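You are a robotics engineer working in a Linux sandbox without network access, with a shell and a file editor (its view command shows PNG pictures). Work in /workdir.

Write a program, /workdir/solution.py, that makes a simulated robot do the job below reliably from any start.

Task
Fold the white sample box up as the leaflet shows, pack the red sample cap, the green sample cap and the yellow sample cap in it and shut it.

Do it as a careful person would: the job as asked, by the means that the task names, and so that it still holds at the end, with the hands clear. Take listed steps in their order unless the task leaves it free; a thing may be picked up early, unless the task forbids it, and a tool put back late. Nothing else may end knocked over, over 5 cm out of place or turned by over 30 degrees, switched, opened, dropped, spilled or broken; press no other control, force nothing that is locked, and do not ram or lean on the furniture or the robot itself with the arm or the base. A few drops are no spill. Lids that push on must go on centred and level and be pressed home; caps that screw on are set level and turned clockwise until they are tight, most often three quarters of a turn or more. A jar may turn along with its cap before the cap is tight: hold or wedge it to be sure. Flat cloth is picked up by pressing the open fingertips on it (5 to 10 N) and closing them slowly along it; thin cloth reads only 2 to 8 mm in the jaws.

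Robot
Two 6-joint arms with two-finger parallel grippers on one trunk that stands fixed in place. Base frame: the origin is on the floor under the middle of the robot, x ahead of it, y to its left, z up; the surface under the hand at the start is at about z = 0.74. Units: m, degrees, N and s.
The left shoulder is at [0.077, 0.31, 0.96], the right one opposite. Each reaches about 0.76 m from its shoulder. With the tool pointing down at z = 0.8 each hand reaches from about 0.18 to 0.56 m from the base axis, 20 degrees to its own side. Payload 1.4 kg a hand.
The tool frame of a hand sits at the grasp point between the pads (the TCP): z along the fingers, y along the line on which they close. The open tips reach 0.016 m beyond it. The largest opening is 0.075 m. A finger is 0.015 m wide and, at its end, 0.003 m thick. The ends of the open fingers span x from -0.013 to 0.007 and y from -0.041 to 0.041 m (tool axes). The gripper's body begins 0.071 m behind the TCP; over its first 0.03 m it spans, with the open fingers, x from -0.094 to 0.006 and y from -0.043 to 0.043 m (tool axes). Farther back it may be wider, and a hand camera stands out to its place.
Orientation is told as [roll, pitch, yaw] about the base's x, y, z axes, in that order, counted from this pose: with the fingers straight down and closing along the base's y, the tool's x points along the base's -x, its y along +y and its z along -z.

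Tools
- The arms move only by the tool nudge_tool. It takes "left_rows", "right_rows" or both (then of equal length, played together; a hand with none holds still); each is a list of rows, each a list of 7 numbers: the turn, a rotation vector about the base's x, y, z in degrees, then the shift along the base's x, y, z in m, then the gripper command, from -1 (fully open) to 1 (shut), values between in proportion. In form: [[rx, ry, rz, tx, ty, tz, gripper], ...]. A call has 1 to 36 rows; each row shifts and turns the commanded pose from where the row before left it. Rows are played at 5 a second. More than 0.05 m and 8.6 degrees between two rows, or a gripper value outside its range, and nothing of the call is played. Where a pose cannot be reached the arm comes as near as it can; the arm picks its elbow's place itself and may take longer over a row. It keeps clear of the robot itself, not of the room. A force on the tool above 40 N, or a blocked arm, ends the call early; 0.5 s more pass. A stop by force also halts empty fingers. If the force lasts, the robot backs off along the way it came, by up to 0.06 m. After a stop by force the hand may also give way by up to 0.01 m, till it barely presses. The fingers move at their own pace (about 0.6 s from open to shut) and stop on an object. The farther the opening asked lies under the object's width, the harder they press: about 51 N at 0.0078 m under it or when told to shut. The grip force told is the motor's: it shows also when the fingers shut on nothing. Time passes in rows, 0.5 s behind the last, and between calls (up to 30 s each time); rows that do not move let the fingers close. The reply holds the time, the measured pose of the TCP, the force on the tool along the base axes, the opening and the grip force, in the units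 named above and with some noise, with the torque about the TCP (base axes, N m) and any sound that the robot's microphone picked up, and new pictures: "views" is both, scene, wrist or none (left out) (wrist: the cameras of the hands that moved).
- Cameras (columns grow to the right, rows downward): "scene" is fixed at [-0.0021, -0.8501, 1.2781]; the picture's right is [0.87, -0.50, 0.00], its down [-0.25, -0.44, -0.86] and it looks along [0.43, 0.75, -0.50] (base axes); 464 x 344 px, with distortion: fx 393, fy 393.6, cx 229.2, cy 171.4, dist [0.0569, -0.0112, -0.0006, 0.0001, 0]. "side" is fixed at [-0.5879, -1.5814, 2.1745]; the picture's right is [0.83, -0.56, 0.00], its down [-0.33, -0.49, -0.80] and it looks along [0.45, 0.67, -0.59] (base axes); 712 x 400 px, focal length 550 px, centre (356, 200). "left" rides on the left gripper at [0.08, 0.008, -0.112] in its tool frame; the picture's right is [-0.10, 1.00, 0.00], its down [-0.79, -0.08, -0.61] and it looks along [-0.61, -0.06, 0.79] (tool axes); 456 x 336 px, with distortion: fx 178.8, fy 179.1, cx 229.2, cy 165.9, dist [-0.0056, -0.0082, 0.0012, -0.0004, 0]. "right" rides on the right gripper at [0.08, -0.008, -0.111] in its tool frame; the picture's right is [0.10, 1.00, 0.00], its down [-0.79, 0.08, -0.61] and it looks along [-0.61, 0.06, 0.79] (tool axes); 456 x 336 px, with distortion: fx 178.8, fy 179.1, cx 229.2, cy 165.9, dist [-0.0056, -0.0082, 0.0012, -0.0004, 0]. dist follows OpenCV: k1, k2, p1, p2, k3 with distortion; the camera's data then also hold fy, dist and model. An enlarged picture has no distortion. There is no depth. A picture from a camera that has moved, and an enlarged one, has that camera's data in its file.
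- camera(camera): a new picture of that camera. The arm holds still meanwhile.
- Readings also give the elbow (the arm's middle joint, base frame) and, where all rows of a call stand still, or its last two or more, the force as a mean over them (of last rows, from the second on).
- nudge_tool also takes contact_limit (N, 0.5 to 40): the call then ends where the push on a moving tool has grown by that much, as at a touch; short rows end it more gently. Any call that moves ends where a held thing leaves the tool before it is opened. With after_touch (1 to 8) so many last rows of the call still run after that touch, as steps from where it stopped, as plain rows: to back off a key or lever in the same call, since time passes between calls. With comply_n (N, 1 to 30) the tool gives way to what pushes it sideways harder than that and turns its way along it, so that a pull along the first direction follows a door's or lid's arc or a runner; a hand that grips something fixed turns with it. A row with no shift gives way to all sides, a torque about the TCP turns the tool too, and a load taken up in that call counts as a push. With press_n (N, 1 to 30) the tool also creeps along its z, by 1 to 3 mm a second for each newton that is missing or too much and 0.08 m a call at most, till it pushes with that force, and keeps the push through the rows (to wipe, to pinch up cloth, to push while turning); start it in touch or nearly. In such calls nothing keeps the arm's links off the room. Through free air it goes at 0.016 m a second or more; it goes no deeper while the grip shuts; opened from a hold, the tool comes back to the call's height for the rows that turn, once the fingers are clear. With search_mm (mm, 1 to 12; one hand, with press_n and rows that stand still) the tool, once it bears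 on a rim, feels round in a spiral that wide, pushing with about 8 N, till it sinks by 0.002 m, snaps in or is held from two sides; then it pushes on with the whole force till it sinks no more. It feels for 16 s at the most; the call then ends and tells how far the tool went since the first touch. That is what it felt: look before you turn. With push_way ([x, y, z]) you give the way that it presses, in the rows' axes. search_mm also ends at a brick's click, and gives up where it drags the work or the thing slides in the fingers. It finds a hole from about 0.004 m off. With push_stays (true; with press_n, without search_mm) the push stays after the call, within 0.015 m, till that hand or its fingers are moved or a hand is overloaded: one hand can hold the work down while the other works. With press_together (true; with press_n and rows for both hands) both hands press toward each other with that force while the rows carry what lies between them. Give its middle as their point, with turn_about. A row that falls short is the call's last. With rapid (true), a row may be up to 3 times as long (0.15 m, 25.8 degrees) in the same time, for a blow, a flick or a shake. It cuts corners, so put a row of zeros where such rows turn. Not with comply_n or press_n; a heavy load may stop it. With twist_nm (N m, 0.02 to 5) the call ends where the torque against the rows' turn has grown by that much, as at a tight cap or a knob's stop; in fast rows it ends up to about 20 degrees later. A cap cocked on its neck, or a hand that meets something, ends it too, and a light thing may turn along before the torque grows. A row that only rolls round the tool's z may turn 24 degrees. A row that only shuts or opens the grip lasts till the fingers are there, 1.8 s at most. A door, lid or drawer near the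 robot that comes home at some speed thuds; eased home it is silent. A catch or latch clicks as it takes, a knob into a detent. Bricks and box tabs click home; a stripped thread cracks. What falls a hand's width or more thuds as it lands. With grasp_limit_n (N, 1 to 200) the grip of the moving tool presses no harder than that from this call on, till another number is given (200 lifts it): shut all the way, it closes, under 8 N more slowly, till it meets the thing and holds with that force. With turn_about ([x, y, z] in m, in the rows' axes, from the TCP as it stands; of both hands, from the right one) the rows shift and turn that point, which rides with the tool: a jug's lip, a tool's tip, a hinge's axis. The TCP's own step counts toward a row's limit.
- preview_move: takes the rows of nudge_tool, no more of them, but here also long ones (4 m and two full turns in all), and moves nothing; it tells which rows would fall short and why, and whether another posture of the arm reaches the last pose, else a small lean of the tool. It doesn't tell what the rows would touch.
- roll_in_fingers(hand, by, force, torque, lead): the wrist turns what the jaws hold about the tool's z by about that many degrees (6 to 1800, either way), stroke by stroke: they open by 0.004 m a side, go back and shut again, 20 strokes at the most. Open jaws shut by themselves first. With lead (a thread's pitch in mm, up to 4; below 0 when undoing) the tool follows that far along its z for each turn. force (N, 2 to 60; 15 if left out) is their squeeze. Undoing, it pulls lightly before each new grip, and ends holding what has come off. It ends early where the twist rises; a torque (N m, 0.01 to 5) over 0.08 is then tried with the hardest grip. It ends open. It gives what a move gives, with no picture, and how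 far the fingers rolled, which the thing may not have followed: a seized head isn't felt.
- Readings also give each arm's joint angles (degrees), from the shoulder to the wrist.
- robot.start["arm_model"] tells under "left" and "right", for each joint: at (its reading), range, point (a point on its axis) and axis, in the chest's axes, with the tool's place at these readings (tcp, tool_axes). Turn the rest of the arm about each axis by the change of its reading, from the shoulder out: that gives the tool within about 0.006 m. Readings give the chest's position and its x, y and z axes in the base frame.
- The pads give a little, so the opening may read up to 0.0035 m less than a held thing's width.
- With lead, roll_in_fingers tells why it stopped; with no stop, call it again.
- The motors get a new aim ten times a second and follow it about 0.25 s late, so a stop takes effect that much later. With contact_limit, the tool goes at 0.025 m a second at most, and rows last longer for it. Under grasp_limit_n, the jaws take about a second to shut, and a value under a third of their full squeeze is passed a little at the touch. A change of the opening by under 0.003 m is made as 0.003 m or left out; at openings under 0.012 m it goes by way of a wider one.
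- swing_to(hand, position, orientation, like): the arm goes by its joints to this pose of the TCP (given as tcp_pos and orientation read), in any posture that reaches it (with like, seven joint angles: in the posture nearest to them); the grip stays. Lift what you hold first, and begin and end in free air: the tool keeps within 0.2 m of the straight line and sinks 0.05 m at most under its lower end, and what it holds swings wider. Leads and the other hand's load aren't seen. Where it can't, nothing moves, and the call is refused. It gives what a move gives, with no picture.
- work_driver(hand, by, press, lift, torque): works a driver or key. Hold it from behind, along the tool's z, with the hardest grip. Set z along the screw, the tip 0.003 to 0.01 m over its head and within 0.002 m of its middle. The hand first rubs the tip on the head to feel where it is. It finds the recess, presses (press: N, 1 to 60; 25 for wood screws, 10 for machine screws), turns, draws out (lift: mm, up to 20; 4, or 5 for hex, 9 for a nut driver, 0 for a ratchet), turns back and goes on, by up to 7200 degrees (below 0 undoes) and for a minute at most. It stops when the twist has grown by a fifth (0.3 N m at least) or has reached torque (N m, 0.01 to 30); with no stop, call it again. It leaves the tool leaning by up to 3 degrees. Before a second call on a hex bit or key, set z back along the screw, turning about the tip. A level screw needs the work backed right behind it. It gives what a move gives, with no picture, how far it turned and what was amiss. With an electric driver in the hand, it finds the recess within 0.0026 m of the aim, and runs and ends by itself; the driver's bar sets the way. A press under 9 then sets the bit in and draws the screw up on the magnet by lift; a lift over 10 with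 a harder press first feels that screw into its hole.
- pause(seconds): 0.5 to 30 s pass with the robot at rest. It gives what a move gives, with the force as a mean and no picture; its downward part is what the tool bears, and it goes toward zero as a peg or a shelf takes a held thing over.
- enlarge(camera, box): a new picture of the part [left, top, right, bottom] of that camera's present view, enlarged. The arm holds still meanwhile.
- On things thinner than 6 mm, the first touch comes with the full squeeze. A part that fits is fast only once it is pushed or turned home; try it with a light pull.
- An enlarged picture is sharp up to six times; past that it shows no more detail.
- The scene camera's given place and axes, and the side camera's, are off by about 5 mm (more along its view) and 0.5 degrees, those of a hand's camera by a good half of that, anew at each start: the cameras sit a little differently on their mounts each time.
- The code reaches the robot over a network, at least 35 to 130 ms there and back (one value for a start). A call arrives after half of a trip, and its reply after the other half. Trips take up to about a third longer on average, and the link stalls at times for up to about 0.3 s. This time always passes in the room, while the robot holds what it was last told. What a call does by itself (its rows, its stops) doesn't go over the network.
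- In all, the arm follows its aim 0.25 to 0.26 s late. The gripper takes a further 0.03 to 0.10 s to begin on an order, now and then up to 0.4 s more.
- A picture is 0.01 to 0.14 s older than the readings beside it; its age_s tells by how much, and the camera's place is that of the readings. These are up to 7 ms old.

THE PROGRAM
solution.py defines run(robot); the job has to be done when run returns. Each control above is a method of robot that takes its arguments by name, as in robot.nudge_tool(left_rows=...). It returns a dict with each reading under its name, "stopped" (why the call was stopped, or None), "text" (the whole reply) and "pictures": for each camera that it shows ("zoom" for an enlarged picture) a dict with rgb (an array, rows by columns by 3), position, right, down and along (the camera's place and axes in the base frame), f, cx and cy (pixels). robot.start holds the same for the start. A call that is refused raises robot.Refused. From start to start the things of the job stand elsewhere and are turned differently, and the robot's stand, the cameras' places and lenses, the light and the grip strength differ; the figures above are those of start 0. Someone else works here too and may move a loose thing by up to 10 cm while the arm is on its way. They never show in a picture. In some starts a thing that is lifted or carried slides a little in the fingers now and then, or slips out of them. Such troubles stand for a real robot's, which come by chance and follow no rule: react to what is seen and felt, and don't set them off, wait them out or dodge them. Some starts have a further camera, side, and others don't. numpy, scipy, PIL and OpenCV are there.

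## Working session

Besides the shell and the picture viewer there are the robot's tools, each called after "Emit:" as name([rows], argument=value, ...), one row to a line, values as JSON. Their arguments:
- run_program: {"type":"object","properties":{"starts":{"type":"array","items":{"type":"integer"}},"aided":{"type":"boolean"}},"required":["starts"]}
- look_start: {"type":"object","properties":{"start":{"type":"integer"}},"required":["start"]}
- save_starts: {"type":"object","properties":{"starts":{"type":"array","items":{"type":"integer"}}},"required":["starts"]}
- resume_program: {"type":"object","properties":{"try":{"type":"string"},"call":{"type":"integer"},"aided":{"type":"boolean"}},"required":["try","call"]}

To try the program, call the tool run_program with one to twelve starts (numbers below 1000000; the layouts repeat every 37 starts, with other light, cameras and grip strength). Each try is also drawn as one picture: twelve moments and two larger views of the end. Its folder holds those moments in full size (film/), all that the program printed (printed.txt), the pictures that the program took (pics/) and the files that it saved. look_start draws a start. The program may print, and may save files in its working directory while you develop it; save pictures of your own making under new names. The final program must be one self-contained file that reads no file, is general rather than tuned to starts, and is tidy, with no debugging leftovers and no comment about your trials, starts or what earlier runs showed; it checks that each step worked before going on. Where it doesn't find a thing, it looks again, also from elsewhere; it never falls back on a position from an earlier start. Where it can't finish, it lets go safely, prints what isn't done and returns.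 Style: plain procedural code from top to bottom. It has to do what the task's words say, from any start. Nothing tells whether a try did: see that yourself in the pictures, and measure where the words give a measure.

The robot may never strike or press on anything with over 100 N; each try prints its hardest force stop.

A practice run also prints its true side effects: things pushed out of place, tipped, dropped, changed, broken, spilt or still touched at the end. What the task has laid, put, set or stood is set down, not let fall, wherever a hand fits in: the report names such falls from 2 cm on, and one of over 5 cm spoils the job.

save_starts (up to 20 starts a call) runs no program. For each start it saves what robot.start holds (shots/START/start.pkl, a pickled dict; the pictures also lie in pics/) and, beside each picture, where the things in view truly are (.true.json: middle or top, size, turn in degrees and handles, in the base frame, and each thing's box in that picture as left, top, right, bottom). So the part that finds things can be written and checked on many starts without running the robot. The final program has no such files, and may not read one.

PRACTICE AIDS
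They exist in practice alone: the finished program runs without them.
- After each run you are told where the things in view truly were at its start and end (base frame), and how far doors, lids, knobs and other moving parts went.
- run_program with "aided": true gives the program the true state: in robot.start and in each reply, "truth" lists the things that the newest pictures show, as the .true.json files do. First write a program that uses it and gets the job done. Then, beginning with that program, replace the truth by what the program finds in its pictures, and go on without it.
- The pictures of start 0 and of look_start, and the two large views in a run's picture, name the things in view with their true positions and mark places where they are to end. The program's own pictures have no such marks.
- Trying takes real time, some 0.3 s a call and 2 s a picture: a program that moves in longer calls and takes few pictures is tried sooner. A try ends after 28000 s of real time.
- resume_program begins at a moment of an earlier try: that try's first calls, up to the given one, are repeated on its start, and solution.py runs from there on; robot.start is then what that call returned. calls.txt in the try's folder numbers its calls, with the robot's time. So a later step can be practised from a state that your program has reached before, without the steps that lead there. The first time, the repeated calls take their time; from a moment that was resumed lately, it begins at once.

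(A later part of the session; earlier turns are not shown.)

```bash
cd /workdir; cat src/c_see.py
```

```text
# ---------------------------------------------------------------- the card

def panel(parent, corners, folds, cuts=()):
    """A convex panel of the flat card; its first edge is its hinge. `cuts` are further edges: start, end, outward."""
    V = np.array(corners, float)
    E = np.roll(V, -1, 0) - V
    N = unit(E[:, ::-1] * [1, -1])
    N *= np.sign(((V - V.mean(0)) * N).sum(1))[:, None]
    edges = [(V[i], E[i], N[i], i in folds) for i in range(len(V))]
    edges += [(np.array(a), np.subtract(b, a), n, False) for a, b, n in cuts]
    rim = []
    for start, e, n, fold in edges:
        k = max(1, int(norm(e) / 5))
        rim += [(*(start + e * (j + 0.5) / k), *n, fold) for j in range(k)]
    return SimpleNamespace(parent=parent, corners=V, normals=N, offsets=(V * N).sum(1), rim=np.array(rim),
                           axis=np.cross(vec(*-N[0]), Z), hinge=vec(*V[0], 1.5))


def band(parent, half, y0, y1, folds, end=None, cuts=()):
    return panel(parent, [(-half, y0), (half, y0), (end or half, y1), (-(end or half), y1)], folds, cuts)


def card_model():
    slots = [((x, -84.5 + 2.4 * s), (x + 36, -84.5 + 2.4 * s), (0, -s)) for x in (-65.5, 29.5) for s in (1, -1)]
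    tabs = [((x, -200), (x + 34, -200), (0, -1)) for x in (-64, 30)]
    card = {'floor': band(None, 86.4, -91.6, 91.6, (0, 1, 2, 3), cuts=slots),
            'front': band('floor', 88, -91.6, -142.6, (0, 2)),
            'top': band('front', 83.5, -142.6, -149.6, (0, 2)),
            'inner': band('top', 83.5, -149.6, -197, (0,), 82, tabs),
            'back': band('floor', 87, 91.6, 142.6, (0, 2)),
            'lid': band('back', 82, 142.6, 316, (0, 1, 2, 3)),
            'flap': band('lid', 77, 316, 359, (0,), 66)}
    inner = card['inner']
    inner.rim = inner.rim[(inner.rim[:, 1] != -197) | (np.abs(np.abs(inner.rim[:, 0]) - 47) > 19)]
    for s in (1, -1):
        def ear(t, end):
            corners = [(89.7, 88.2), (136.1, 88.2), (136.1, 127), (126, end), (89.7, end)]
            return panel(('side', s), np.multiply(corners, (s, t)), (0,))
        wing = [(82, 146), (82, 309), (125.5, 292), (125.5, 196.5), (116, 175), (103, 159), (93, 151.5)]
        side = [(86.4, -88.2), (86.4, 88.2), (138, 88.2), (138, -88.2)]
        card['side', s] = panel('floor', np.multiply(side, (s, 1)), (0, 1, 3))
        card['ear', s, -1], card['ear', s, 1] = ear(-1, 147), ear(1, 145.5)
        card['wing', s] = panel('lid', np.multiply(wing, (s, 1)), (0,))
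    return card


CARD = card_model()
PANELS = list(CARD)
HINGES = PANELS[1:]


def carried_by(name):
    """The panel and all that hang on it."""
    return [name] + [k for n in HINGES if CARD[n].parent == name for k in carried_by(n)]


def panel_frames(angles):
    F = {'floor': np.eye(4)}
    for n in HINGES:
        F[n] = F[CARD[n].parent] @ turn_about(CARD[n].hinge, CARD[n].axis * angles[n])
    return F


def card_corners(angles):
    F = panel_frames(angles)
    return [apply(F[n], np.c_[p.corners, np.full(len(p.corners), 1.5)]) for n, p in CARD.items()]


def first_hit(F, eye, P, own, grow):
    """How far along the rays from the eye to P (1 at P) another panel is met."""
    nearest = np.full(len(P), np.inf)
    for j, (n, p) in enumerate(CARD.items()):
        e, D = apply(inv(F[n]), eye), (P - eye) @ F[n][:3, :3]
        t = (1.5 - e[2]) / np.where(np.abs(D[:, 2]) < 1e-6, 1e-6, D[:, 2])
        inside = ((e[:2] + t[:, None] * D[:, :2]) @ p.normals.T < p.offsets + grow).all(1)
        nearest = np.where(inside & (t > 0) & (own != j), np.minimum(nearest, t), nearest)
    return nearest


def outline(view, C, angles, leave_out=()):
    """Points at which a camera at C sees white card end against the table or against a brown cut edge."""
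    F, eye, rows = panel_frames(angles), C[:3, 3], []
    for j, (n, p) in enumerate(CARD.items()):
        if n not in leave_out:
            e, k = apply(inv(F[n]), eye), len(p.rim)
            up = np.sign(e[2] - 1.5)
            P, N = np.c_[p.rim[:, :2], np.full(k, 1.5 + 1.5 * up)], np.c_[p.rim[:, 2:4], np.zeros(k)]
            out = unit(np.cross(np.cross(N, Z), e - P))
            out *= np.sign(np.einsum('ni,ni->n', out, N - 0.05 * up * Z))[:, None]
            rows.append(np.c_[apply(F[n], P), apply(F[n], P - 3 * up * Z), out @ F[n][:3, :3].T, np.full(k, j),
                              p.rim[:, 4], -3 * up * out[:, 2], 45 * (out * N).sum(1)])
    A = np.vstack(rows)
    Q = apply(inv(C), A[:, :3])
    A = A[(Q[:, 2] > 20) & (np.abs(Q[:, :2]).max(1) < 1.6 * Q[:, 2]) & (sample(view.hidden, project(view, Q), 1) < 0.01)]
    P, back, out, (own, fold, cut_width, face_width) = A[:, :3], A[:, 3:6], A[:, 6:9], A[:, 9:].T
    far = norm(P - eye, axis=1)
    pixel = far / view.f
    aside = 3 * out * pixel[:, None]
    seen = first_hit(F, eye, P, own, 1) > 1 - 2.5 / far
    cut = (fold == 0) & (cut_width > 1.2 * pixel) & (first_hit(F, eye, (P + 2 * back) / 3, own, 0.3) > 1 - 1 / far)
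    white = (face_width > 3 * pixel) | np.isfinite(first_hit(F, eye, P - aside, own, -1))
    first = seen & white & (cut | np.isinf(first_hit(F, eye, P + aside, own, 1)))
    behind = first_hit(F, eye, back + aside, own, -1)
    second = seen & cut & np.isfinite(behind) & (behind > 1 + 8 / far)
    ok = np.r_[np.flatnonzero(first), np.flatnonzero(second)]
    P, out = np.vstack([P[first], back[second]]), np.vstack([out[first], -out[second]])
    Q = apply(inv(C), P)
    U = project(view, Q)
    D = np.stack([(project(view, Q + 0.01 * r) - U) / 0.01 for r in C[:3, :3]], -1)
    across = unit(np.einsum('nij,nj->ni', D, np.cross(out, P - eye))[:, ::-1] * [1, -1])
    across *= np.sign(np.einsum('ni,nij,nj->n', across, D, out))[:, None]
    return SimpleNamespace(P=P, U=U, across=across, gradient=np.einsum('ni,nij->nj', across, D), frames=F,
                           panel=own[ok].astype(int), noise=np.hypot(0.6, (0.5 + 0.5 * fold[ok]) / pixel[ok]))


# ---------------------------------------------------------------- pictures

def project(view, Q):
    z = np.maximum(Q[..., 2], 1e-6)
    x, y = np.clip(Q[..., 0] / z, -1.9, 1.9), np.clip(Q[..., 1] / z, -1.9, 1.9)
    k1, k2, p1, p2, k3 = view.dist
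    r = x * x + y * y
    return np.stack([view.f * (x * k + 2 * p1 * x * y + p2 * (r + 2 * x * x)) + view.cx,
                     view.fy * (y * k + p1 * (r + 2 * y * y) + 2 * p2 * x * y) + view.cy], -1)


def sample(image, U, outside=0):
    V = U.reshape(-1, 2).astype(np.float32)
    grid = np.vstack([V, np.zeros((1000 - len(V) % 1000, 2), np.float32)]).reshape(-1, 1000, 2)
    values = cv2.remap(image.astype(np.float32), grid, None, cv2.INTER_LINEAR, borderValue=outside)
    return values.ravel()[:len(V)].reshape(U.shape[:-1])


def peak_shift(profile, i):
    k = np.arange(len(i))
    i = np.clip(i, 1, profile.shape[1] - 2)
    a, b, c = profile[k, i - 1], profile[k, i], profile[k, i + 1]
    return np.clip(0.5 * (a - c) / np.minimum(a - 2 * b + c, -1e-6), -1, 1)


def make_view(h, picture):
    """A picture split into what tells white card from brown table, with the robot's own parts masked."""
    rgb = cv2.GaussianBlur(picture['rgb'].astype(np.float32), (0, 0), 0.6)
    R, G, B = rgb.transpose(2, 0, 1)
    warm, off = (R - B) / (R + B + 20), np.abs(G - (R + B) / 2)
    brown = (warm > 0.19) & (warm < 0.6) & (off < 0.2 * (R - B))
    ratio = np.median(B[brown] / R[brown]) if brown.sum() > 500 else 0.45
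    view = SimpleNamespace(h=h, T=read_pose(h), q=read_joints(h), w=opening(h), rgb=rgb, warm=warm, brown=brown,
                           white=B - ratio * R, pale=(np.abs(warm - 0.02) < 0.14) & (off < 0.08 * G + 4) & (G > 85),
                           f=picture['f'], fy=picture.get('fy', picture['f']), cx=picture['cx'], cy=picture['cy'],
                           dist=picture.get('dist', np.zeros(5)))
    if h not in S.mount:
        axes = nearest_rotation(np.array([picture[k] for k in ('right', 'down', 'along')]).T)
        S.mount[h] = inv(view.T) @ frame(axes, np.array(picture['position']) * 1000)
    if view.w > 50 and len(S.mounts_seen[h]) < 5:
        S.mounts_seen[h].append(fit_mount(view))
        places, weights = zip(*S.mounts_seen[h])
        S.mount[h][:3, 3] = np.average(places, 0, np.array(weights) ** 8 + 1e-9)
    o = other(h)
    T, points, _ = forward(o, read_joints(o))
    cube = 40 * np.array([(x, y, z) for x in (1, -1) for y in (1, -1) for z in (1, -1)])
    wrist = apply(T, (-44, 0, -150))
    links = [np.vstack([a + cube, b + cube]) for a, b in ((wrist, points[3]), (points[3], points[2]))]
    theirs = [apply(T, P) for P in hand_parts(opening(o)) + [CAMERA_BODY]] + links
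    mask = np.zeros(R.shape, np.uint8)
    for P in hand_parts(view.w) + [apply(inv(view.T), P) for P in theirs]:
        Q = apply(inv(S.mount[h]), P)
        Q = Q[Q[:, 2] > 3]
        if len(Q) > 2:
            cv2.fillConvexPoly(mask, cv2.convexHull(project(view, Q).round().astype(np.int32)), 1)
    view.hidden = cv2.dilate(mask, np.ones((5, 5), np.uint8)).astype(np.float32)
    return view


def take_view(h):
    return make_view(h, call('camera', camera=h)['pictures'][h])


def camera_pose(view, x=None):
    return true_pose(view.h, view.T, view.q, x) @ S.mount[view.h]


def fit_mount(view):
    """Where the camera truly sits on its hand, from the outline of the open fingers; and how well that fits."""
    zi, zo = np.arange(14, -21, -3.), np.arange(14, -29, -3.)
    inner = np.c_[np.interp(-zi, [-14, -8, 20], [-7, -13, -38.4]), np.interp(-zi, [-14, 0, 20], [0.3, 0.6, 1.8]), zi]
    outer = np.c_[6 + 0 * zo, np.interp(-zo, [-14, -8, 11, 28], [2.8, 4, 7.3, 14.3]), zo]
    P = np.vstack([inner, outer, (6, 1.2, 14.9)]) + view.w / 2 * Y
    along = np.array([(0.68, 0, 0.73)] * len(zi) + [(0, -0.25, 0.97)] * len(zo) + [Y])
    out = np.array([-Y] * len(zi) + [Y] * len(zo) + [Z])
    P, along, out = [np.vstack([A, A * [1, -1, 1]]) for A in (P, along, out)]
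    M, x = S.mount[view.h], vec()

    def pixels(x, P):
        return project(view, apply(inv(M), P) - x)

    for reach in (10, 7, 4, 3, 3):
        U, t = pixels(x, P), np.arange(-reach, reach + 0.1, 0.5)
        n = unit((pixels(x, P + along) - U)[:, ::-1] * [1, -1])
        n *= np.sign(((pixels(x, P + out) - U) * n).sum(1))[:, None]
        deep, inside, outside = [sample(view.rgb[..., 0], U[:, None] + (t + d)[:, None] * n[:, None])
                                 for d in (-2, -0.8, 0.8)]
        rise = (outside - inside) * (deep < 115)
        r = t[rise.argmax(1)] + 0.5 * peak_shift(rise, rise.argmax(1))
        J, d = np.stack([((pixels(x + e, P) - U) * n).sum(1) for e in np.eye(3)], 1), vec()
        for scale in (0.5, 0.3, 0.2, 0.15):
            w = np.clip(rise.max(1) / 25, 0, 1) ** 2 / (1 + ((r - J @ d) / (scale * reach)) ** 2)
            d = np.linalg.solve(J.T @ (J * w[:, None]) + 0.01 * np.eye(3), J.T @ (w * r) - 0.01 * x)
        x = x + d
    return apply(M, x), (np.abs(r - J @ d) < 0.7).mean()


def find_edges(view, o, spread):
    """For each outline point: how far across the outline a step from white to brown lies, and how clear it is."""
    t = np.arange(-np.ceil(2.5 * spread.max()) - 2, np.ceil(2.5 * spread.max()) + 2.5)
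    G = o.U[:, None] + t[:, None] * o.across[:, None]
    white, warm, t = sample(view.white, G), sample(view.warm, G), t[2:-2]
    drop, inside = white[:, 1:-3] - white[:, 3:-1], np.minimum(warm[:, :-4], warm[:, 1:-3])
    tint = np.clip((np.maximum(warm[:, 3:-1], warm[:, 4:]) - inside) / 0.08, 0, 1)
    clear = np.clip(5 * drop / (np.maximum(white[:, :-4], white[:, 1:-3]).clip(0) + 25), 0, 1) * tint
    clear *= (inside < 0.17) & (sample(view.hidden, G, 1)[:, 2:-2] < 0.01) & (np.abs(t) <= 2.5 * spread[:, None] + 0.5)
    clear[:, 1:-1] *= (drop[:, 1:-1] >= drop[:, :-2]) & (drop[:, 1:-1] > drop[:, 2:])
    clear[:, [0, -1]] = 0
    i = (clear * np.exp(-0.5 * (t / (1.6 * spread[:, None])) ** 2)).argmax(1)
    return t[i] + peak_shift(drop, i), clear[np.arange(len(i)), i]


def fit_card(view, C0, cov, angles0, doubt, leave_out=()):
    """Refine the camera's pose in the box frame, and the doubtful hinge angles, on the card's edges."""
    free = [n for n in HINGES if doubt[n] > 0 and n not in leave_out]
    moves = np.array([[p in carried_by(n) for n in free] for p in PANELS], float)
    prior = np.diag([0.] * 6 + [doubt[n] ** -2. for n in free])
    prior[:6, :6] = inv(cov)
    x, unsure = np.zeros(len(prior)), inv(prior)
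    fit = SimpleNamespace(C=C0, angles=angles0, hits=0, share=0)
    for turn in range(10):
        o = outline(view, fit.C, fit.angles, leave_out)
        if len(o.P) < 10:
            return SimpleNamespace(hits=0, share=0)
        swings = [np.cross(o.frames[n][:3, :3] @ CARD[n].axis, o.P - apply(o.frames[n], CARD[n].hinge)) for n in free]
        J = np.column_stack([-o.gradient, np.radians(np.cross(o.gradient, o.P - fit.C[:3, 3]))]
                            + [np.radians((s * o.gradient).sum(1)) * moves[o.panel, i] for i, s in enumerate(swings)])
        spread = np.clip(np.sqrt(np.einsum('ni,ij,nj->n', J, unsure, J)), 1.2, 9)
        r, clear = find_edges(view, o, spread)
        d = np.zeros(len(x))
        for scale in (1, 0.7, 0.5, 0.35, 0.35):
            w = clear / (6 * o.noise ** 2) / (1 + ((r - J @ d) / np.maximum(scale * spread, 1.5 * o.noise)) ** 2) ** 2
            post = inv(J.T @ (J * w[:, None]) + prior)
            d = post @ (J.T @ (w * r) - prior @ x)
        x, unsure = x + d, 0.25 * unsure + post
        hit = (clear > 0.15) & (np.abs(r - J @ d) < 2.2 * o.noise)
        fit = SimpleNamespace(C=frame(rot(x[3:6]) @ C0[:3, :3], C0[:3, 3] + x[:3]), shift=x[:6], cov=post[:6, :6],
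                              angles={**angles0, **{n: angles0[n] + a for n, a in zip(free, x[6:])}},
                              doubt=dict(zip(free, np.sqrt(np.diag(post))[6:])), hits=hit.sum(), share=hit.mean(),
                              hit=hit, outline=o)
        if turn >= 3 and np.abs(J @ d).max() < 0.3 and spread.max() < 2.5:
            break
    return fit


def scan_hinge(view, C, name, leave_out):
    """The angle of a hinge, out of all it may have, that fits the picture best."""
    angles = np.arange(*S.unknown[name], 2.5)
    scores = -np.minimum(((angles - S.angle[name]) / 12) ** 2, 3)
    for i, a in enumerate(angles):
        o = outline(view, C, {**S.angle, name: a}, leave_out)
        if len(o.P):
            r, clear = find_edges(view, o, np.full(len(o.P), 1.4))
            scores[i] += (np.minimum(2 * clear, 1) * np.exp(-0.5 * (r / (o.noise + 1)) ** 2) - 0.35).sum()
    rivals = scores[np.abs(angles - angles[scores.argmax()]) > 15]
    return angles[scores.argmax()], scores.max() - (rivals.max() if len(rivals) else -np.inf)


def expect(name, angle, doubt=3, anywhere=None):
    """Note what a hinge should have come to; `anywhere` is the range in which to search for it."""
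    S.angle[name], S.doubt[name] = angle, doubt
    if anywhere:
        S.unknown[name] = anywhere


def may_have_moved(mm, degrees):
    S.cov[:3, :3] += np.diag([mm, mm, degrees]) ** 2


def predicted_camera(view):
    """The camera's pose in the box frame, how it depends on the estimate, and the estimate's covariance."""
    part = ARM_PART[view.h]
    rest = np.arange(part.stop - 6, part.stop)
    x, cov = S.estimate.copy(), S.cov.copy()
    x[rest], cov[rest], cov[:, rest] = 0, 0, 0
    cov[rest, rest] = ARM_SPREAD[-6:] ** 2
    C, H = inv(box_frame(x)) @ camera_pose(view, x), np.zeros((6, len(x)))
    for i in [0, 1, 2, 3, *range(part.start, part.stop)]:
        y = x + 0.05 * np.eye(len(x))[i]
        D = inv(box_frame(y)) @ camera_pose(view, y)
        H[:, i] = np.r_[(D - C)[:3, 3], rotvec(D @ inv(C))] / 0.05
    return C, H, x, cov


def fits(fit):
    return fit.hits >= 30 and fit.share > 0.62


def absorb(view):
    """Update the box, the hinges and the arm's errors from a view. False if the card isn't where it was expected."""
    C, H, x, cov = predicted_camera(view)
    V = H @ cov @ H.T

    def unknown():
        return [k for n in S.unknown for k in carried_by(n)]

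    fit = fit_card(view, C, V, S.angle, S.doubt, unknown())
    if not fits(fit):
        return False
    if S.unknown:
        for name in [n for n in HINGES if n in S.unknown]:
            others = [k for n in S.unknown if n != name for k in carried_by(n)]
            if name not in others:
                angle, margin = scan_hinge(view, fit.C, name, others)
                if margin > 3.5:
                    expect(name, angle)
                    del S.unknown[name]
        again = fit_card(view, C, V, S.angle, S.doubt, unknown())
        fit = again if fits(again) else fit
    gain = cov @ H.T @ inv(V)
    S.estimate, S.cov = x + gain @ fit.shift, cov + gain @ (fit.cov - V) @ gain.T
    S.angle = dict(fit.angles)
    S.doubt.update({n: max(d, 1.) for n, d in fit.doubt.items()})
    for h in HANDS:
        if S.holding[h]:
            S.held_at = apply(box_frame(), where(h))
    return True


GRID_X, GRID_Y, CELL = np.arange(60, 900, 5.), np.arange(-850, 600, 5.), 5.
GRID = np.stack(np.meshgrid(GRID_X, GRID_Y, indexing='ij'), -1)


def from_above(view, image):
    """A picture laid on the table's plane; zero where the view shows nothing of it."""
    Q = apply(inv(camera_pose(view)), np.dstack([GRID, np.full(GRID.shape[:2], S.estimate[3])]))
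    U = project(view, Q)
    good = (Q[..., 2] > 20) & (np.abs(Q[..., :2]).max(-1) < 1.6 * Q[..., 2]) & (norm(Q, axis=-1) < 720)
    return sample(image, U) * good * (sample(view.hidden, U, 1) < 0.01)


def draw(polygons, origin, shape):
    mask = np.zeros(shape, np.uint8)
    for P in polygons:
        cv2.fillConvexPoly(mask, ((P[:, :2] - origin)[:, ::-1] / CELL * 16).round().astype(np.int32), 1, shift=4)
    return mask


def grown(mask, mm):
    return cv2.distanceTransform((mask == 0).astype(np.uint8), cv2.DIST_L2, 5) * CELL <= mm


def search(view, yaws):
    """Look for the box anywhere in a view, by its shape against the table, and take the place that fits best."""
    seen = from_above(view, view.pale * 1. - view.brown).astype(np.float32)
    seen = np.pad(seen, 80)
    eye = apply(inv(box_frame()), camera_pose(view)[:3, 3])
    shadow = [eye + (P - eye) * eye[2] / np.maximum(eye[2] - P[:, 2:], 0.4 * eye[2]) for P in card_corners(S.angle)]
    found = []
    for yaw in yaws:
        inside = draw([P @ rot(yaw * Z).T for P in shadow], -400, (161, 161)) > 0
        shape = 0.25 * inside + 0.75 * (inside & grown(~inside, 25)) - (grown(inside, 25) & ~inside)
        score = cv2.matchTemplate(seen, shape.astype(np.float32), cv2.TM_CCORR)
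        found.append((score.max(), *GRID[np.unravel_index(score.argmax(), score.shape)], yaw))
    before, tried = (S.estimate.copy(), S.cov.copy()), []
    S.cov[:3], S.cov[:, :3] = 0, 0
    may_have_moved(12, 3)
    for _, *place in sorted(found, reverse=True):
        if len(tried) < 4 and all(abs(wrap(place[2] - t[2][2])) > 12 for t in tried):
            S.estimate[:3] = place
            C, H, _, cov = predicted_camera(view)
            fit = fit_card(view, C, H @ cov @ H.T, S.angle, S.doubt, [k for n in S.unknown for k in carried_by(n)])
            tried.append((fits(fit), fit.hits * fit.share, place))
    good, score, S.estimate[:3] = max(tried)
    if good and score > 60 and absorb(view):
        return True
    S.estimate, S.cov = before
    return False


def look(h):
    """See the box with one hand's camera; search for it if it has been moved."""
    view = take_view(h)
    may_have_moved(3, 1)
    for wider in range(2):
        if absorb(view):
            return view
        may_have_moved(12, 4)
    if search(view, S.estimate[2] + np.arange(-40, 41, 5)):
        raise Mishap('the box has moved')
    raise Mishap('the %s camera does not see the box where it was' % h)


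def inspect(h):
    """Look at the box until all its folds are known, from higher up and from the sides if need be."""
    a = Aim(where(h), hand_in_box(h)[:3, :3], S.sent[h][1])
    look(h)
    for d in (vec(0, 0, 40), vec(45, 0, 55), vec(-45, 0, 55)):
        if S.unknown and in_reach(h, shifted(a, d)):
            move(h, shifted(a, d), step=30, wait=1)
            look(h)
    if S.unknown:
        raise Mishap('not all folds are seen')


def colour_mask(view, colour):
    R, G, B = view.rgb.transpose(2, 0, 1)
    mask = {'red': (R > 40) & (R - G > 0.42 * R) & (np.abs(G - B) < 0.22 * (R - B)),
            'green': (G > 25) & (G - R > 0.3 * G) & (G - B > 0.2 * G),
            'yellow': (R > 50) & (G - B > 0.52 * R) & (G > 0.66 * R) & (G < 1.1 * R)}[colour]
    return cv2.morphologyEx((mask & (view.hidden == 0)).astype(np.uint8), cv2.MORPH_CLOSE, np.ones((3, 3), np.uint8))


def find_cap(view, colour):
    """The middle of an upright cap of that colour on the table, from the rays that graze it, and how much is seen."""
    C, best = camera_pose(view), (None, 0)
    K = np.array([[view.f, 0, view.cx], [0, view.fy, view.cy], [0, 0, 1]])
    covered = cv2.dilate(view.hidden, np.ones((5, 5), np.uint8))
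    for contour in cv2.findContours(colour_mask(view, colour), cv2.RETR_EXTERNAL, cv2.CHAIN_APPROX_NONE)[0]:
        U = contour[:, 0].astype(float)
        U = U[(sample(covered, U + 2, 1) + sample(covered, U - 2, 1)) < 0.01]
        if len(U) < 20:
            continue
        rays = np.c_[cv2.undistortPoints(U[:, None], K, np.array(view.dist, float))[:, 0], np.ones(len(U))] @ C[:3, :3].T
        if rays[:, 2].max() > -0.2:
            continue
        low, high = [(C[:3, 3] + rays * (S.estimate[3] + z - C[2, 3]) / rays[:, 2:])[:, :2] for z in (1, CAP_HEIGHT)]
        middle = (low + high).mean(0) / 2
        pixel = norm(vec(*middle, S.estimate[3]) - C[:3, 3]) / view.f
        for scale in (20, 20, 12, 8, 5, 3, 2, 2, 2, 2):
            t = np.clip(((middle - low) * (high - low)).sum(1) / (((high - low) ** 2).sum(1) + 1e-6), 0, 1)
            d = low + t[:, None] * (high - low) - middle
            r, n = norm(d, axis=1) - CAP_RADIUS + 0.5 * pixel, unit(d)
            w = 1 / (1 + (r / scale) ** 2) ** 2
            middle = middle + np.linalg.solve(n.T @ (n * w[:, None]) + 0.5 * np.eye(2), n.T @ (w * r))
        near = np.abs(r) < 1.5 + 1.2 * pixel
        share = len(np.unique(np.arctan2(*n[near].T) // (np.pi / 12))) / 24
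        if near.mean() > 0.45 and pixel < 4.2 and middle[0] > S.edge and share > best[1]:
            best = middle, share
    return best
```

```bash
cd /workdir; cat src/d_table.py
```

```text
# ---------------------------------------------------------------- the table, and moving things about on it

def overlook(h, y, x=270):
    travel(h, from_table(vec(x, y, 205), POINTING_DOWN)._replace(w=75))
    return take_view(h)


def find_box(views):
    """Fit the box in the views where it was last known, or else wherever it is."""
    may_have_moved(12, 4)
    for yaws in (None, np.arange(0, 360, 5)):
        for view in views:
            if absorb(view) if yaws is None else search(view, yaws):
                return sum(absorb(v) for v in views if v is not view) + 1
    return 0


def placed(polygons, B):
    return draw([apply(B, P) for P in polygons], GRID[0, 0], GRID.shape[:2]) > 0


def near(point, mm):
    return norm(GRID - point[:2], axis=-1) < mm


def value_at(image, P):
    return sample(image, (P[..., :2] - GRID[0, 0])[..., ::-1] / CELL)


def distance_to(mask):
    return cv2.distanceTransform((mask == 0).astype(np.uint8), cv2.DIST_L2, 5) * CELL


def see_caps(views):
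    """Take each cap's place from the view that shows it best; the colours that were seen."""
    seen = []
    for colour in COLOURS:
        middle, share = max((find_cap(view, colour) for view in views), key=lambda found: found[1])
        if share > 0.45:
            S.caps[colour] = middle
            seen.append(colour)
    return seen


def survey():
    """Find the box, the caps, the table's edges and where it is bare."""
    views = [make_view(h, S.robot.start['pictures'][h]) for h in HANDS[::-1]]
    for x in (270, 340):
        views += [overlook('left', 330, x), overlook('right', -80, x), overlook('right', -330, x), overlook('left', 80, x)]
        if not find_box(views):
            continue
        card = placed(card_corners(S.angle), box_frame())
        bare = grown(card, 10) | (sum(from_above(view, view.brown) for view in views) > 0.5)
        bare = cv2.morphologyEx(bare.astype(np.uint8), cv2.MORPH_OPEN, np.ones((3, 3), np.uint8))
        labels = cv2.connectedComponents(bare)[1]
        S.bare = labels == np.median(labels[card])
        S.edge = np.median(GRID_X[S.bare.argmax(0)][S.bare.sum(0) > 30])
        S.right_end = np.median(GRID_Y[S.bare.argmax(1)][S.bare.sum(1) > 100])
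        if len(see_caps(views)) == len(COLOURS):
            break
    else:
        raise Failed('the box and the three caps were not all found')
    for middle in S.caps.values():
        S.bare |= near(middle, 52) & (GRID[..., 0] > S.edge)
    things = ~S.bare & (np.abs(GRID[..., 0] - S.edge - 160) < 145) & (GRID[..., 1] > 100)
    things = cv2.morphologyEx(things.astype(np.uint8), cv2.MORPH_OPEN, np.ones((5, 5), np.uint8))
    choose_spots(GRID_Y[things.any(0).argmax()])


def choose_spots(left_end):
    """Where the box is worked on. The near side lies either well on the table or well over its edge."""
    x = max(402, S.edge + 168) if S.edge < 258 else max(385, S.edge + 78)
    y = np.clip(S.right_end + 375, -175, -125)
    S.tray_spot, S.packing_spot = vec(x, y, 180), vec(x, y + 135, 180)
    S.lid_spot = vec(x, np.clip(left_end - 190, -15, 30), 180)


def is_at(spot, mm, degrees):
    return norm(S.estimate[:2] - spot[:2]) < mm and abs(wrap(S.estimate[2] - spot[2])) < degrees


def between(a, b, t):
    """A pose of the card on its way from a to b, turning about its middle."""
    middle = 80 * Y
    yaw = a[2] + t * wrap(b[2] - a[2])
    p = (1 - t) * apply(flat_frame(*a), middle) + t * apply(flat_frame(*b), middle) - rot(yaw * Z) @ middle
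    return vec(*p[:2], yaw)


def stations(goal):
    """The poses by which the card gets to a goal; a wide turn is made over the table's front edge."""
    start = S.estimate[:3].copy()
    turn = wrap(goal[2] - start[2])
    if abs(turn) < 60:
        return [start, goal]
    pivot = vec(max(310, S.edge + 65), -170)
    yaws = start[2] + np.linspace(0, turn, int(abs(turn) / 40) + 2)[:-1]
    return [start] + [vec(*(pivot - rot(yaw * Z) @ (80 * Y))[:2], yaw) for yaw in yaws] + [goal]


def needed_room():
    """Where no cap's middle may be: on the card's way to the spot for folding, and where the hands work there."""
    poses = stations(S.tray_spot)
    room = np.zeros(GRID.shape[:2], bool)
    for a, b in zip(poses, poses[1:]):
        for t in np.linspace(0, 1, 8):
            room |= placed(card_corners(S.angle), flat_frame(*between(a, b, t)))
    lanes = [np.array([(-x, y, 0), (x, y, 0), (x, 400, 0), (-x, 400, 0)]) for x, y in ((205, -200), (135, -275))]
    return grown(room, CAP_RADIUS + 15) | placed(lanes, flat_frame(*S.tray_spot))


def from_shoulder(h, P):
    return norm(P[..., :2] - S.arm[h].points[0][:2], axis=-1)


def toward_shoulder(h, P, turn=0, lean=0):
    """An orientation in the base frame with the camera toward the shoulder, turned from there, leaning its way."""
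    d = S.arm[h].points[0][:2] - P[:2]
    return rot((np.degrees(np.arctan2(d[1], d[0])) + turn) * Z) @ pointing(0, (lean, 0))


def drag_points(a, b):
    """A point of the card for each hand that lies flat on the table and within reach at both poses."""
    F = panel_frames(S.angle)
    P = np.array([(x, y, 3) for x in np.arange(-120, 121, 20) for y in np.arange(-180, 341, 20)], float)
    flat = [(P[:, :2] @ p.normals.T < p.offsets - 8).all(1) for n, p in CARD.items() if F[n][2, 2] > 0.998]
    P = P[np.any(flat, 0)]
    if len(flat) < len(CARD):
        P = P[(np.abs(P[:, 0]) < 25) & (np.abs(np.abs(P[:, 1]) - 91) > 45)]
    ends = np.array([apply(flat_frame(*pose), P) for pose in (a, b)])
    off = ((ends[..., 0] < S.edge + 25) | (ends[..., 1] < S.right_end + 25)).any(0)
    cost = {}
    for h in HANDS:
        far = from_shoulder(h, ends)
        cost[h] = (np.maximum(far - 470, 0) + 2 * np.maximum(260 - far, 0)).max(0) + 1000 * (off | (far > 640).any(0))
    apart = norm(P[:, None] - P, axis=-1)
    beside = (ends[:, :, None, 1] - ends[:, None, :, 1]).min(0)
    total = (cost['left'][:, None] + cost['right'] + 0.3 * np.maximum(330 - apart, 0)
             + 3 * np.maximum(180 - apart, 0) + 3 * np.maximum(130 - beside, 0))
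    i, j = np.unravel_index(total.argmin(), total.shape)
    if total[i, j] > 500:
        raise Failed('the hands cannot reach the card to move it')
    return {'left': P[i], 'right': P[j]}


def drag(goal, force=7):
    """Slide the card over the table under a fingertip of each hand."""
    points, poses = drag_points(S.estimate[:3], goal), {}
    for h in HANDS:
        release(h)
    for h, P in points.items():
        ends = np.array([apply(flat_frame(*pose), P) for pose in (S.estimate[:3], goal)])
        lean = np.interp(from_shoulder(h, ends).max(), [440, 640], [0, 32])
        poses[h] = toward_shoulder(h, ends.mean(0), 0, lean)
    for h in HANDS[::-1]:
        hold(h, points[h], box_frame()[:3, :3].T @ poses[h], force)
    start, goals = S.estimate[:3].copy(), {h: [] for h in HANDS}
    ways = {h: apply(flat_frame(*goal), P) - apply(flat_frame(*start), P) for h, P in points.items()}
    for t in np.linspace(0, 1, int(max(map(norm, ways.values())) / 10) + 2):
        S.estimate[:3] = between(start, goal, t)
        B = box_frame()[:3, :3].T
        for h in HANDS:
            S.holding[h] = Aim(points[h], B @ poses[h], F=force * (0.35 * B @ unit(ways[h]) - Z))
            goals[h].append(command(h, S.holding[h]))
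    may_have_moved(8, 2)
    play(goals, wait=1)
    for h in HANDS:
        learn(h, S.holding[h], 0.8)
    play({h: [command(h, S.holding[h])] for h in HANDS}, step=6, wait=1)
    for h in HANDS:
        forget(h)
    aims, S.holding = S.holding, dict.fromkeys(HANDS)
    for part in (lambda a: a._replace(F=-force * Z), lambda a: shifted(a, 0), lambda a: shifted(a, 90 * Z)):
        play({h: [command(h, part(a))] for h, a in aims.items()})
    look('right')


def carry(goal):
    """Slide the folded tray by its front wall."""
    park('right')
    release('left')
    a = Aim(vec(0, -88.3, 30), pointing(0, (10, -3)), 36)
    travel('left', shifted(a, 60 * Z))
    look('left')
    settle('left', shifted(a, 40 * Z))
    move('left', a, wait=1)
    a = a._replace(w=0)
    move('left', a, wait=5, grasp_limit_n=20)
    if not 4 < opening('left') < 16:
        raise Mishap('the front wall is not in the jaws')
    start, goals = S.estimate[:3].copy(), []
    for t in np.linspace(0, 1, 8)[1:]:
        S.estimate[:3] = start + t * vec(*(goal - start)[:2], wrap(goal[2] - start[2]))
        goals.append(command('left', a._replace(F=-Z)))
    may_have_moved(5, 3)
    play({'left': goals}, step=15, wait=1)
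    settle('left', a)
    a = a._replace(w=36)
    move('left', a, wait=3, grasp_limit_n=200)
    move('left', shifted(a, 70 * Z))
    look('left')


def obstacles(but):
    """Distances to all that stands on the table but one cap, and to what is taller than a cap."""
    tall = cv2.morphologyEx((~S.bare & (GRID[..., 0] > S.edge + 10)).astype(np.uint8), cv2.MORPH_OPEN, np.ones((3, 3), np.uint8))
    tall = (tall > 0) | placed([P for P in card_corners(S.angle) if P[:, 2].max() > 25], box_frame())
    caps = [near(middle, CAP_RADIUS) for colour, middle in S.caps.items() if colour != but]
    return distance_to(np.any(caps + [tall], 0)), distance_to(tall)


def cap_grip(colour, middle, z, lean):
    """The aim round a cap at that place with the most room for the fingers; None where it is out of reach."""
    low, tall = obstacles(colour)
    best, most = None, -np.inf
    for turn in range(-90, 91, 10):
        a = from_table(vec(*middle, z), toward_shoulder('left', middle, turn, lean))
        P = apply(wanted_pose(a), np.vstack([finger_points(72), CAMERA_BODY])) - S.estimate[3] * Z
        room = min(value_at(low, P[P[:, 2] < 32]).min(), value_at(tall, P[P[:, 2] < 64]).min(), 22) - abs(turn) / 15
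        if room > most and in_reach('left', a) and in_reach('left', shifted(a, 75 * Z)):
            best, most = a, room
    return best


def see_cap(colour, *aims):
    """Where a cap is now, seen with the left hand from these aims in turn or else from above the table."""
    for a in aims:
        travel('left', a)
        if colour in see_caps([take_view('left')]):
            return S.caps[colour]
    for x, y in ((270, S.caps[colour][1]), (270, 300), (340, 60), (400, 200), (300, -60)):
        if colour in see_caps([overlook('left', np.clip(y, -60, 380), x)]):
            return S.caps[colour]
    raise Failed('the %s cap is nowhere to be seen' % colour)


def hover(colour, grip):
    """Bring the hand over a cap until the cap is seen where the hand is; `grip` gives the aim for a place."""
    for _ in range(4):
        before = S.caps[colour]
        a = grip(before)
        if a is None:
            raise Mishap('the %s cap is out of reach' % colour)
        if norm(see_cap(colour, shifted(a, 70 * Z)) - before) < 12:
            return a._replace(P=a.P + box_frame()[:3, :3].T @ vec(*(S.caps[colour] - before)))
    raise Mishap('the %s cap is not where it was seen' % colour)


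def pull_cap(colour):
    """Draw a far cap nearer with a fingertip inside it."""
    def inside(middle):
        d = unit(vec(*(S.arm['left'].points[0][:2] - middle)))
        for lean in range(20, 56, 5):
            R = rot(lean * np.cross(Z, d)) @ toward_shoulder('left', middle, 90)
            a = from_table(vec(*middle, 3) - 8 * d, R)
            if in_reach('left', a) and in_reach('left', shifted(a, 70 * Z)):
                return a

    a = hover(colour, inside)
    middle, room = S.caps[colour], obstacles(colour)[0]
    ways = np.array([length * vec(*cos_sin(turn)) for turn in range(90, 271, 10) for length in range(30, 181, 15)])
    gaps = value_at(room, vec(*middle) + ways[:, None] * np.linspace(0.3, 1, 8)[:, None]).min(1) - CAP_RADIUS
    way = ways[(np.maximum(from_shoulder('left', vec(*middle) + ways), 520) - 12 * np.minimum(gaps, 15)
                + 0.1 * norm(ways, axis=1)).argmin()]
    d = box_frame()[:3, :3].T @ way
    settle('left', shifted(a, 35 * Z))
    move('left', a._replace(F=-2 * Z), step=8, wait=1)
    move('left', a._replace(P=a.P + d, F=unit(d) - 2 * Z), step=10, wait=1)
    move('left', shifted(a, d), shifted(a, d + 70 * Z), step=12)
    S.caps[colour] = middle + way[:2]


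def move_cap(colour, place, height):
    """Take a cap, carry it at that height to the place that `place()` gives, and set it down."""
    park('right')
    release('left')
    if from_shoulder('left', S.caps[colour]) > 590:
        return pull_cap(colour)
    goal, floor = place()
    lean = np.interp(max(from_shoulder('left', p) for p in (S.caps[colour], goal)), [430, 590], [6, 25])
    a = hover(colour, lambda middle: cap_grip(colour, middle, 7, lean))._replace(w=75)
    goal, floor = place()
    b = cap_grip(colour, goal, 7 + floor, lean)
    if b is None:
        raise Mishap('the place for the %s cap is out of reach' % colour)
    settle('left', shifted(a, 32 * Z))
    move('left', a, step=10, wait=1)
    move('left', a._replace(w=0), wait=6, grasp_limit_n=12)
    if not 50 < opening('left') < 63:
        raise Mishap('the %s cap is not in the jaws' % colour)
    move('left', shifted(a, height * Z)._replace(w=0), step=15)
    travel('left', shifted(b, height * Z), clear=height)
    S.caps[colour] = goal
    settle('left', shifted(b, max(32, height - 25) * Z))
    settle('left', shifted(b, 8 * Z), times=1, step=10)
    move('left', b._replace(F=-Z), step=4, wait=1)
    b = b._replace(w=70)
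    move('left', b, wait=3, grasp_limit_n=200)
    move('left', shifted(b, 75 * Z), step=15)
    see_caps([take_view('left')])


def caps_in_the_way():
    room = needed_room()
    return [colour for colour, middle in S.caps.items() if value_at(room, middle) > 0.5]


def put_aside(colour):
    def place():
        gap = np.minimum(obstacles(colour)[0], GRID[..., 0] - S.edge + 15) - CAP_RADIUS
        far = from_shoulder('left', GRID)
        cost = (0.1 * norm(GRID - S.caps[colour], axis=-1) - np.minimum(gap, 35) + 10 * np.maximum(12 - gap, 0)
                + 0.5 * np.maximum(far - 480, 0) + np.maximum(270 - far, 0) + 1000 * (grown(needed_room(), 12) | ~S.bare))
        if cost.min() > 200:
            raise Failed('there is no room to put the %s cap aside' % colour)
        return GRID[np.unravel_index(cost.argmin(), cost.shape)], 0

    move_cap(colour, place, 36)
```

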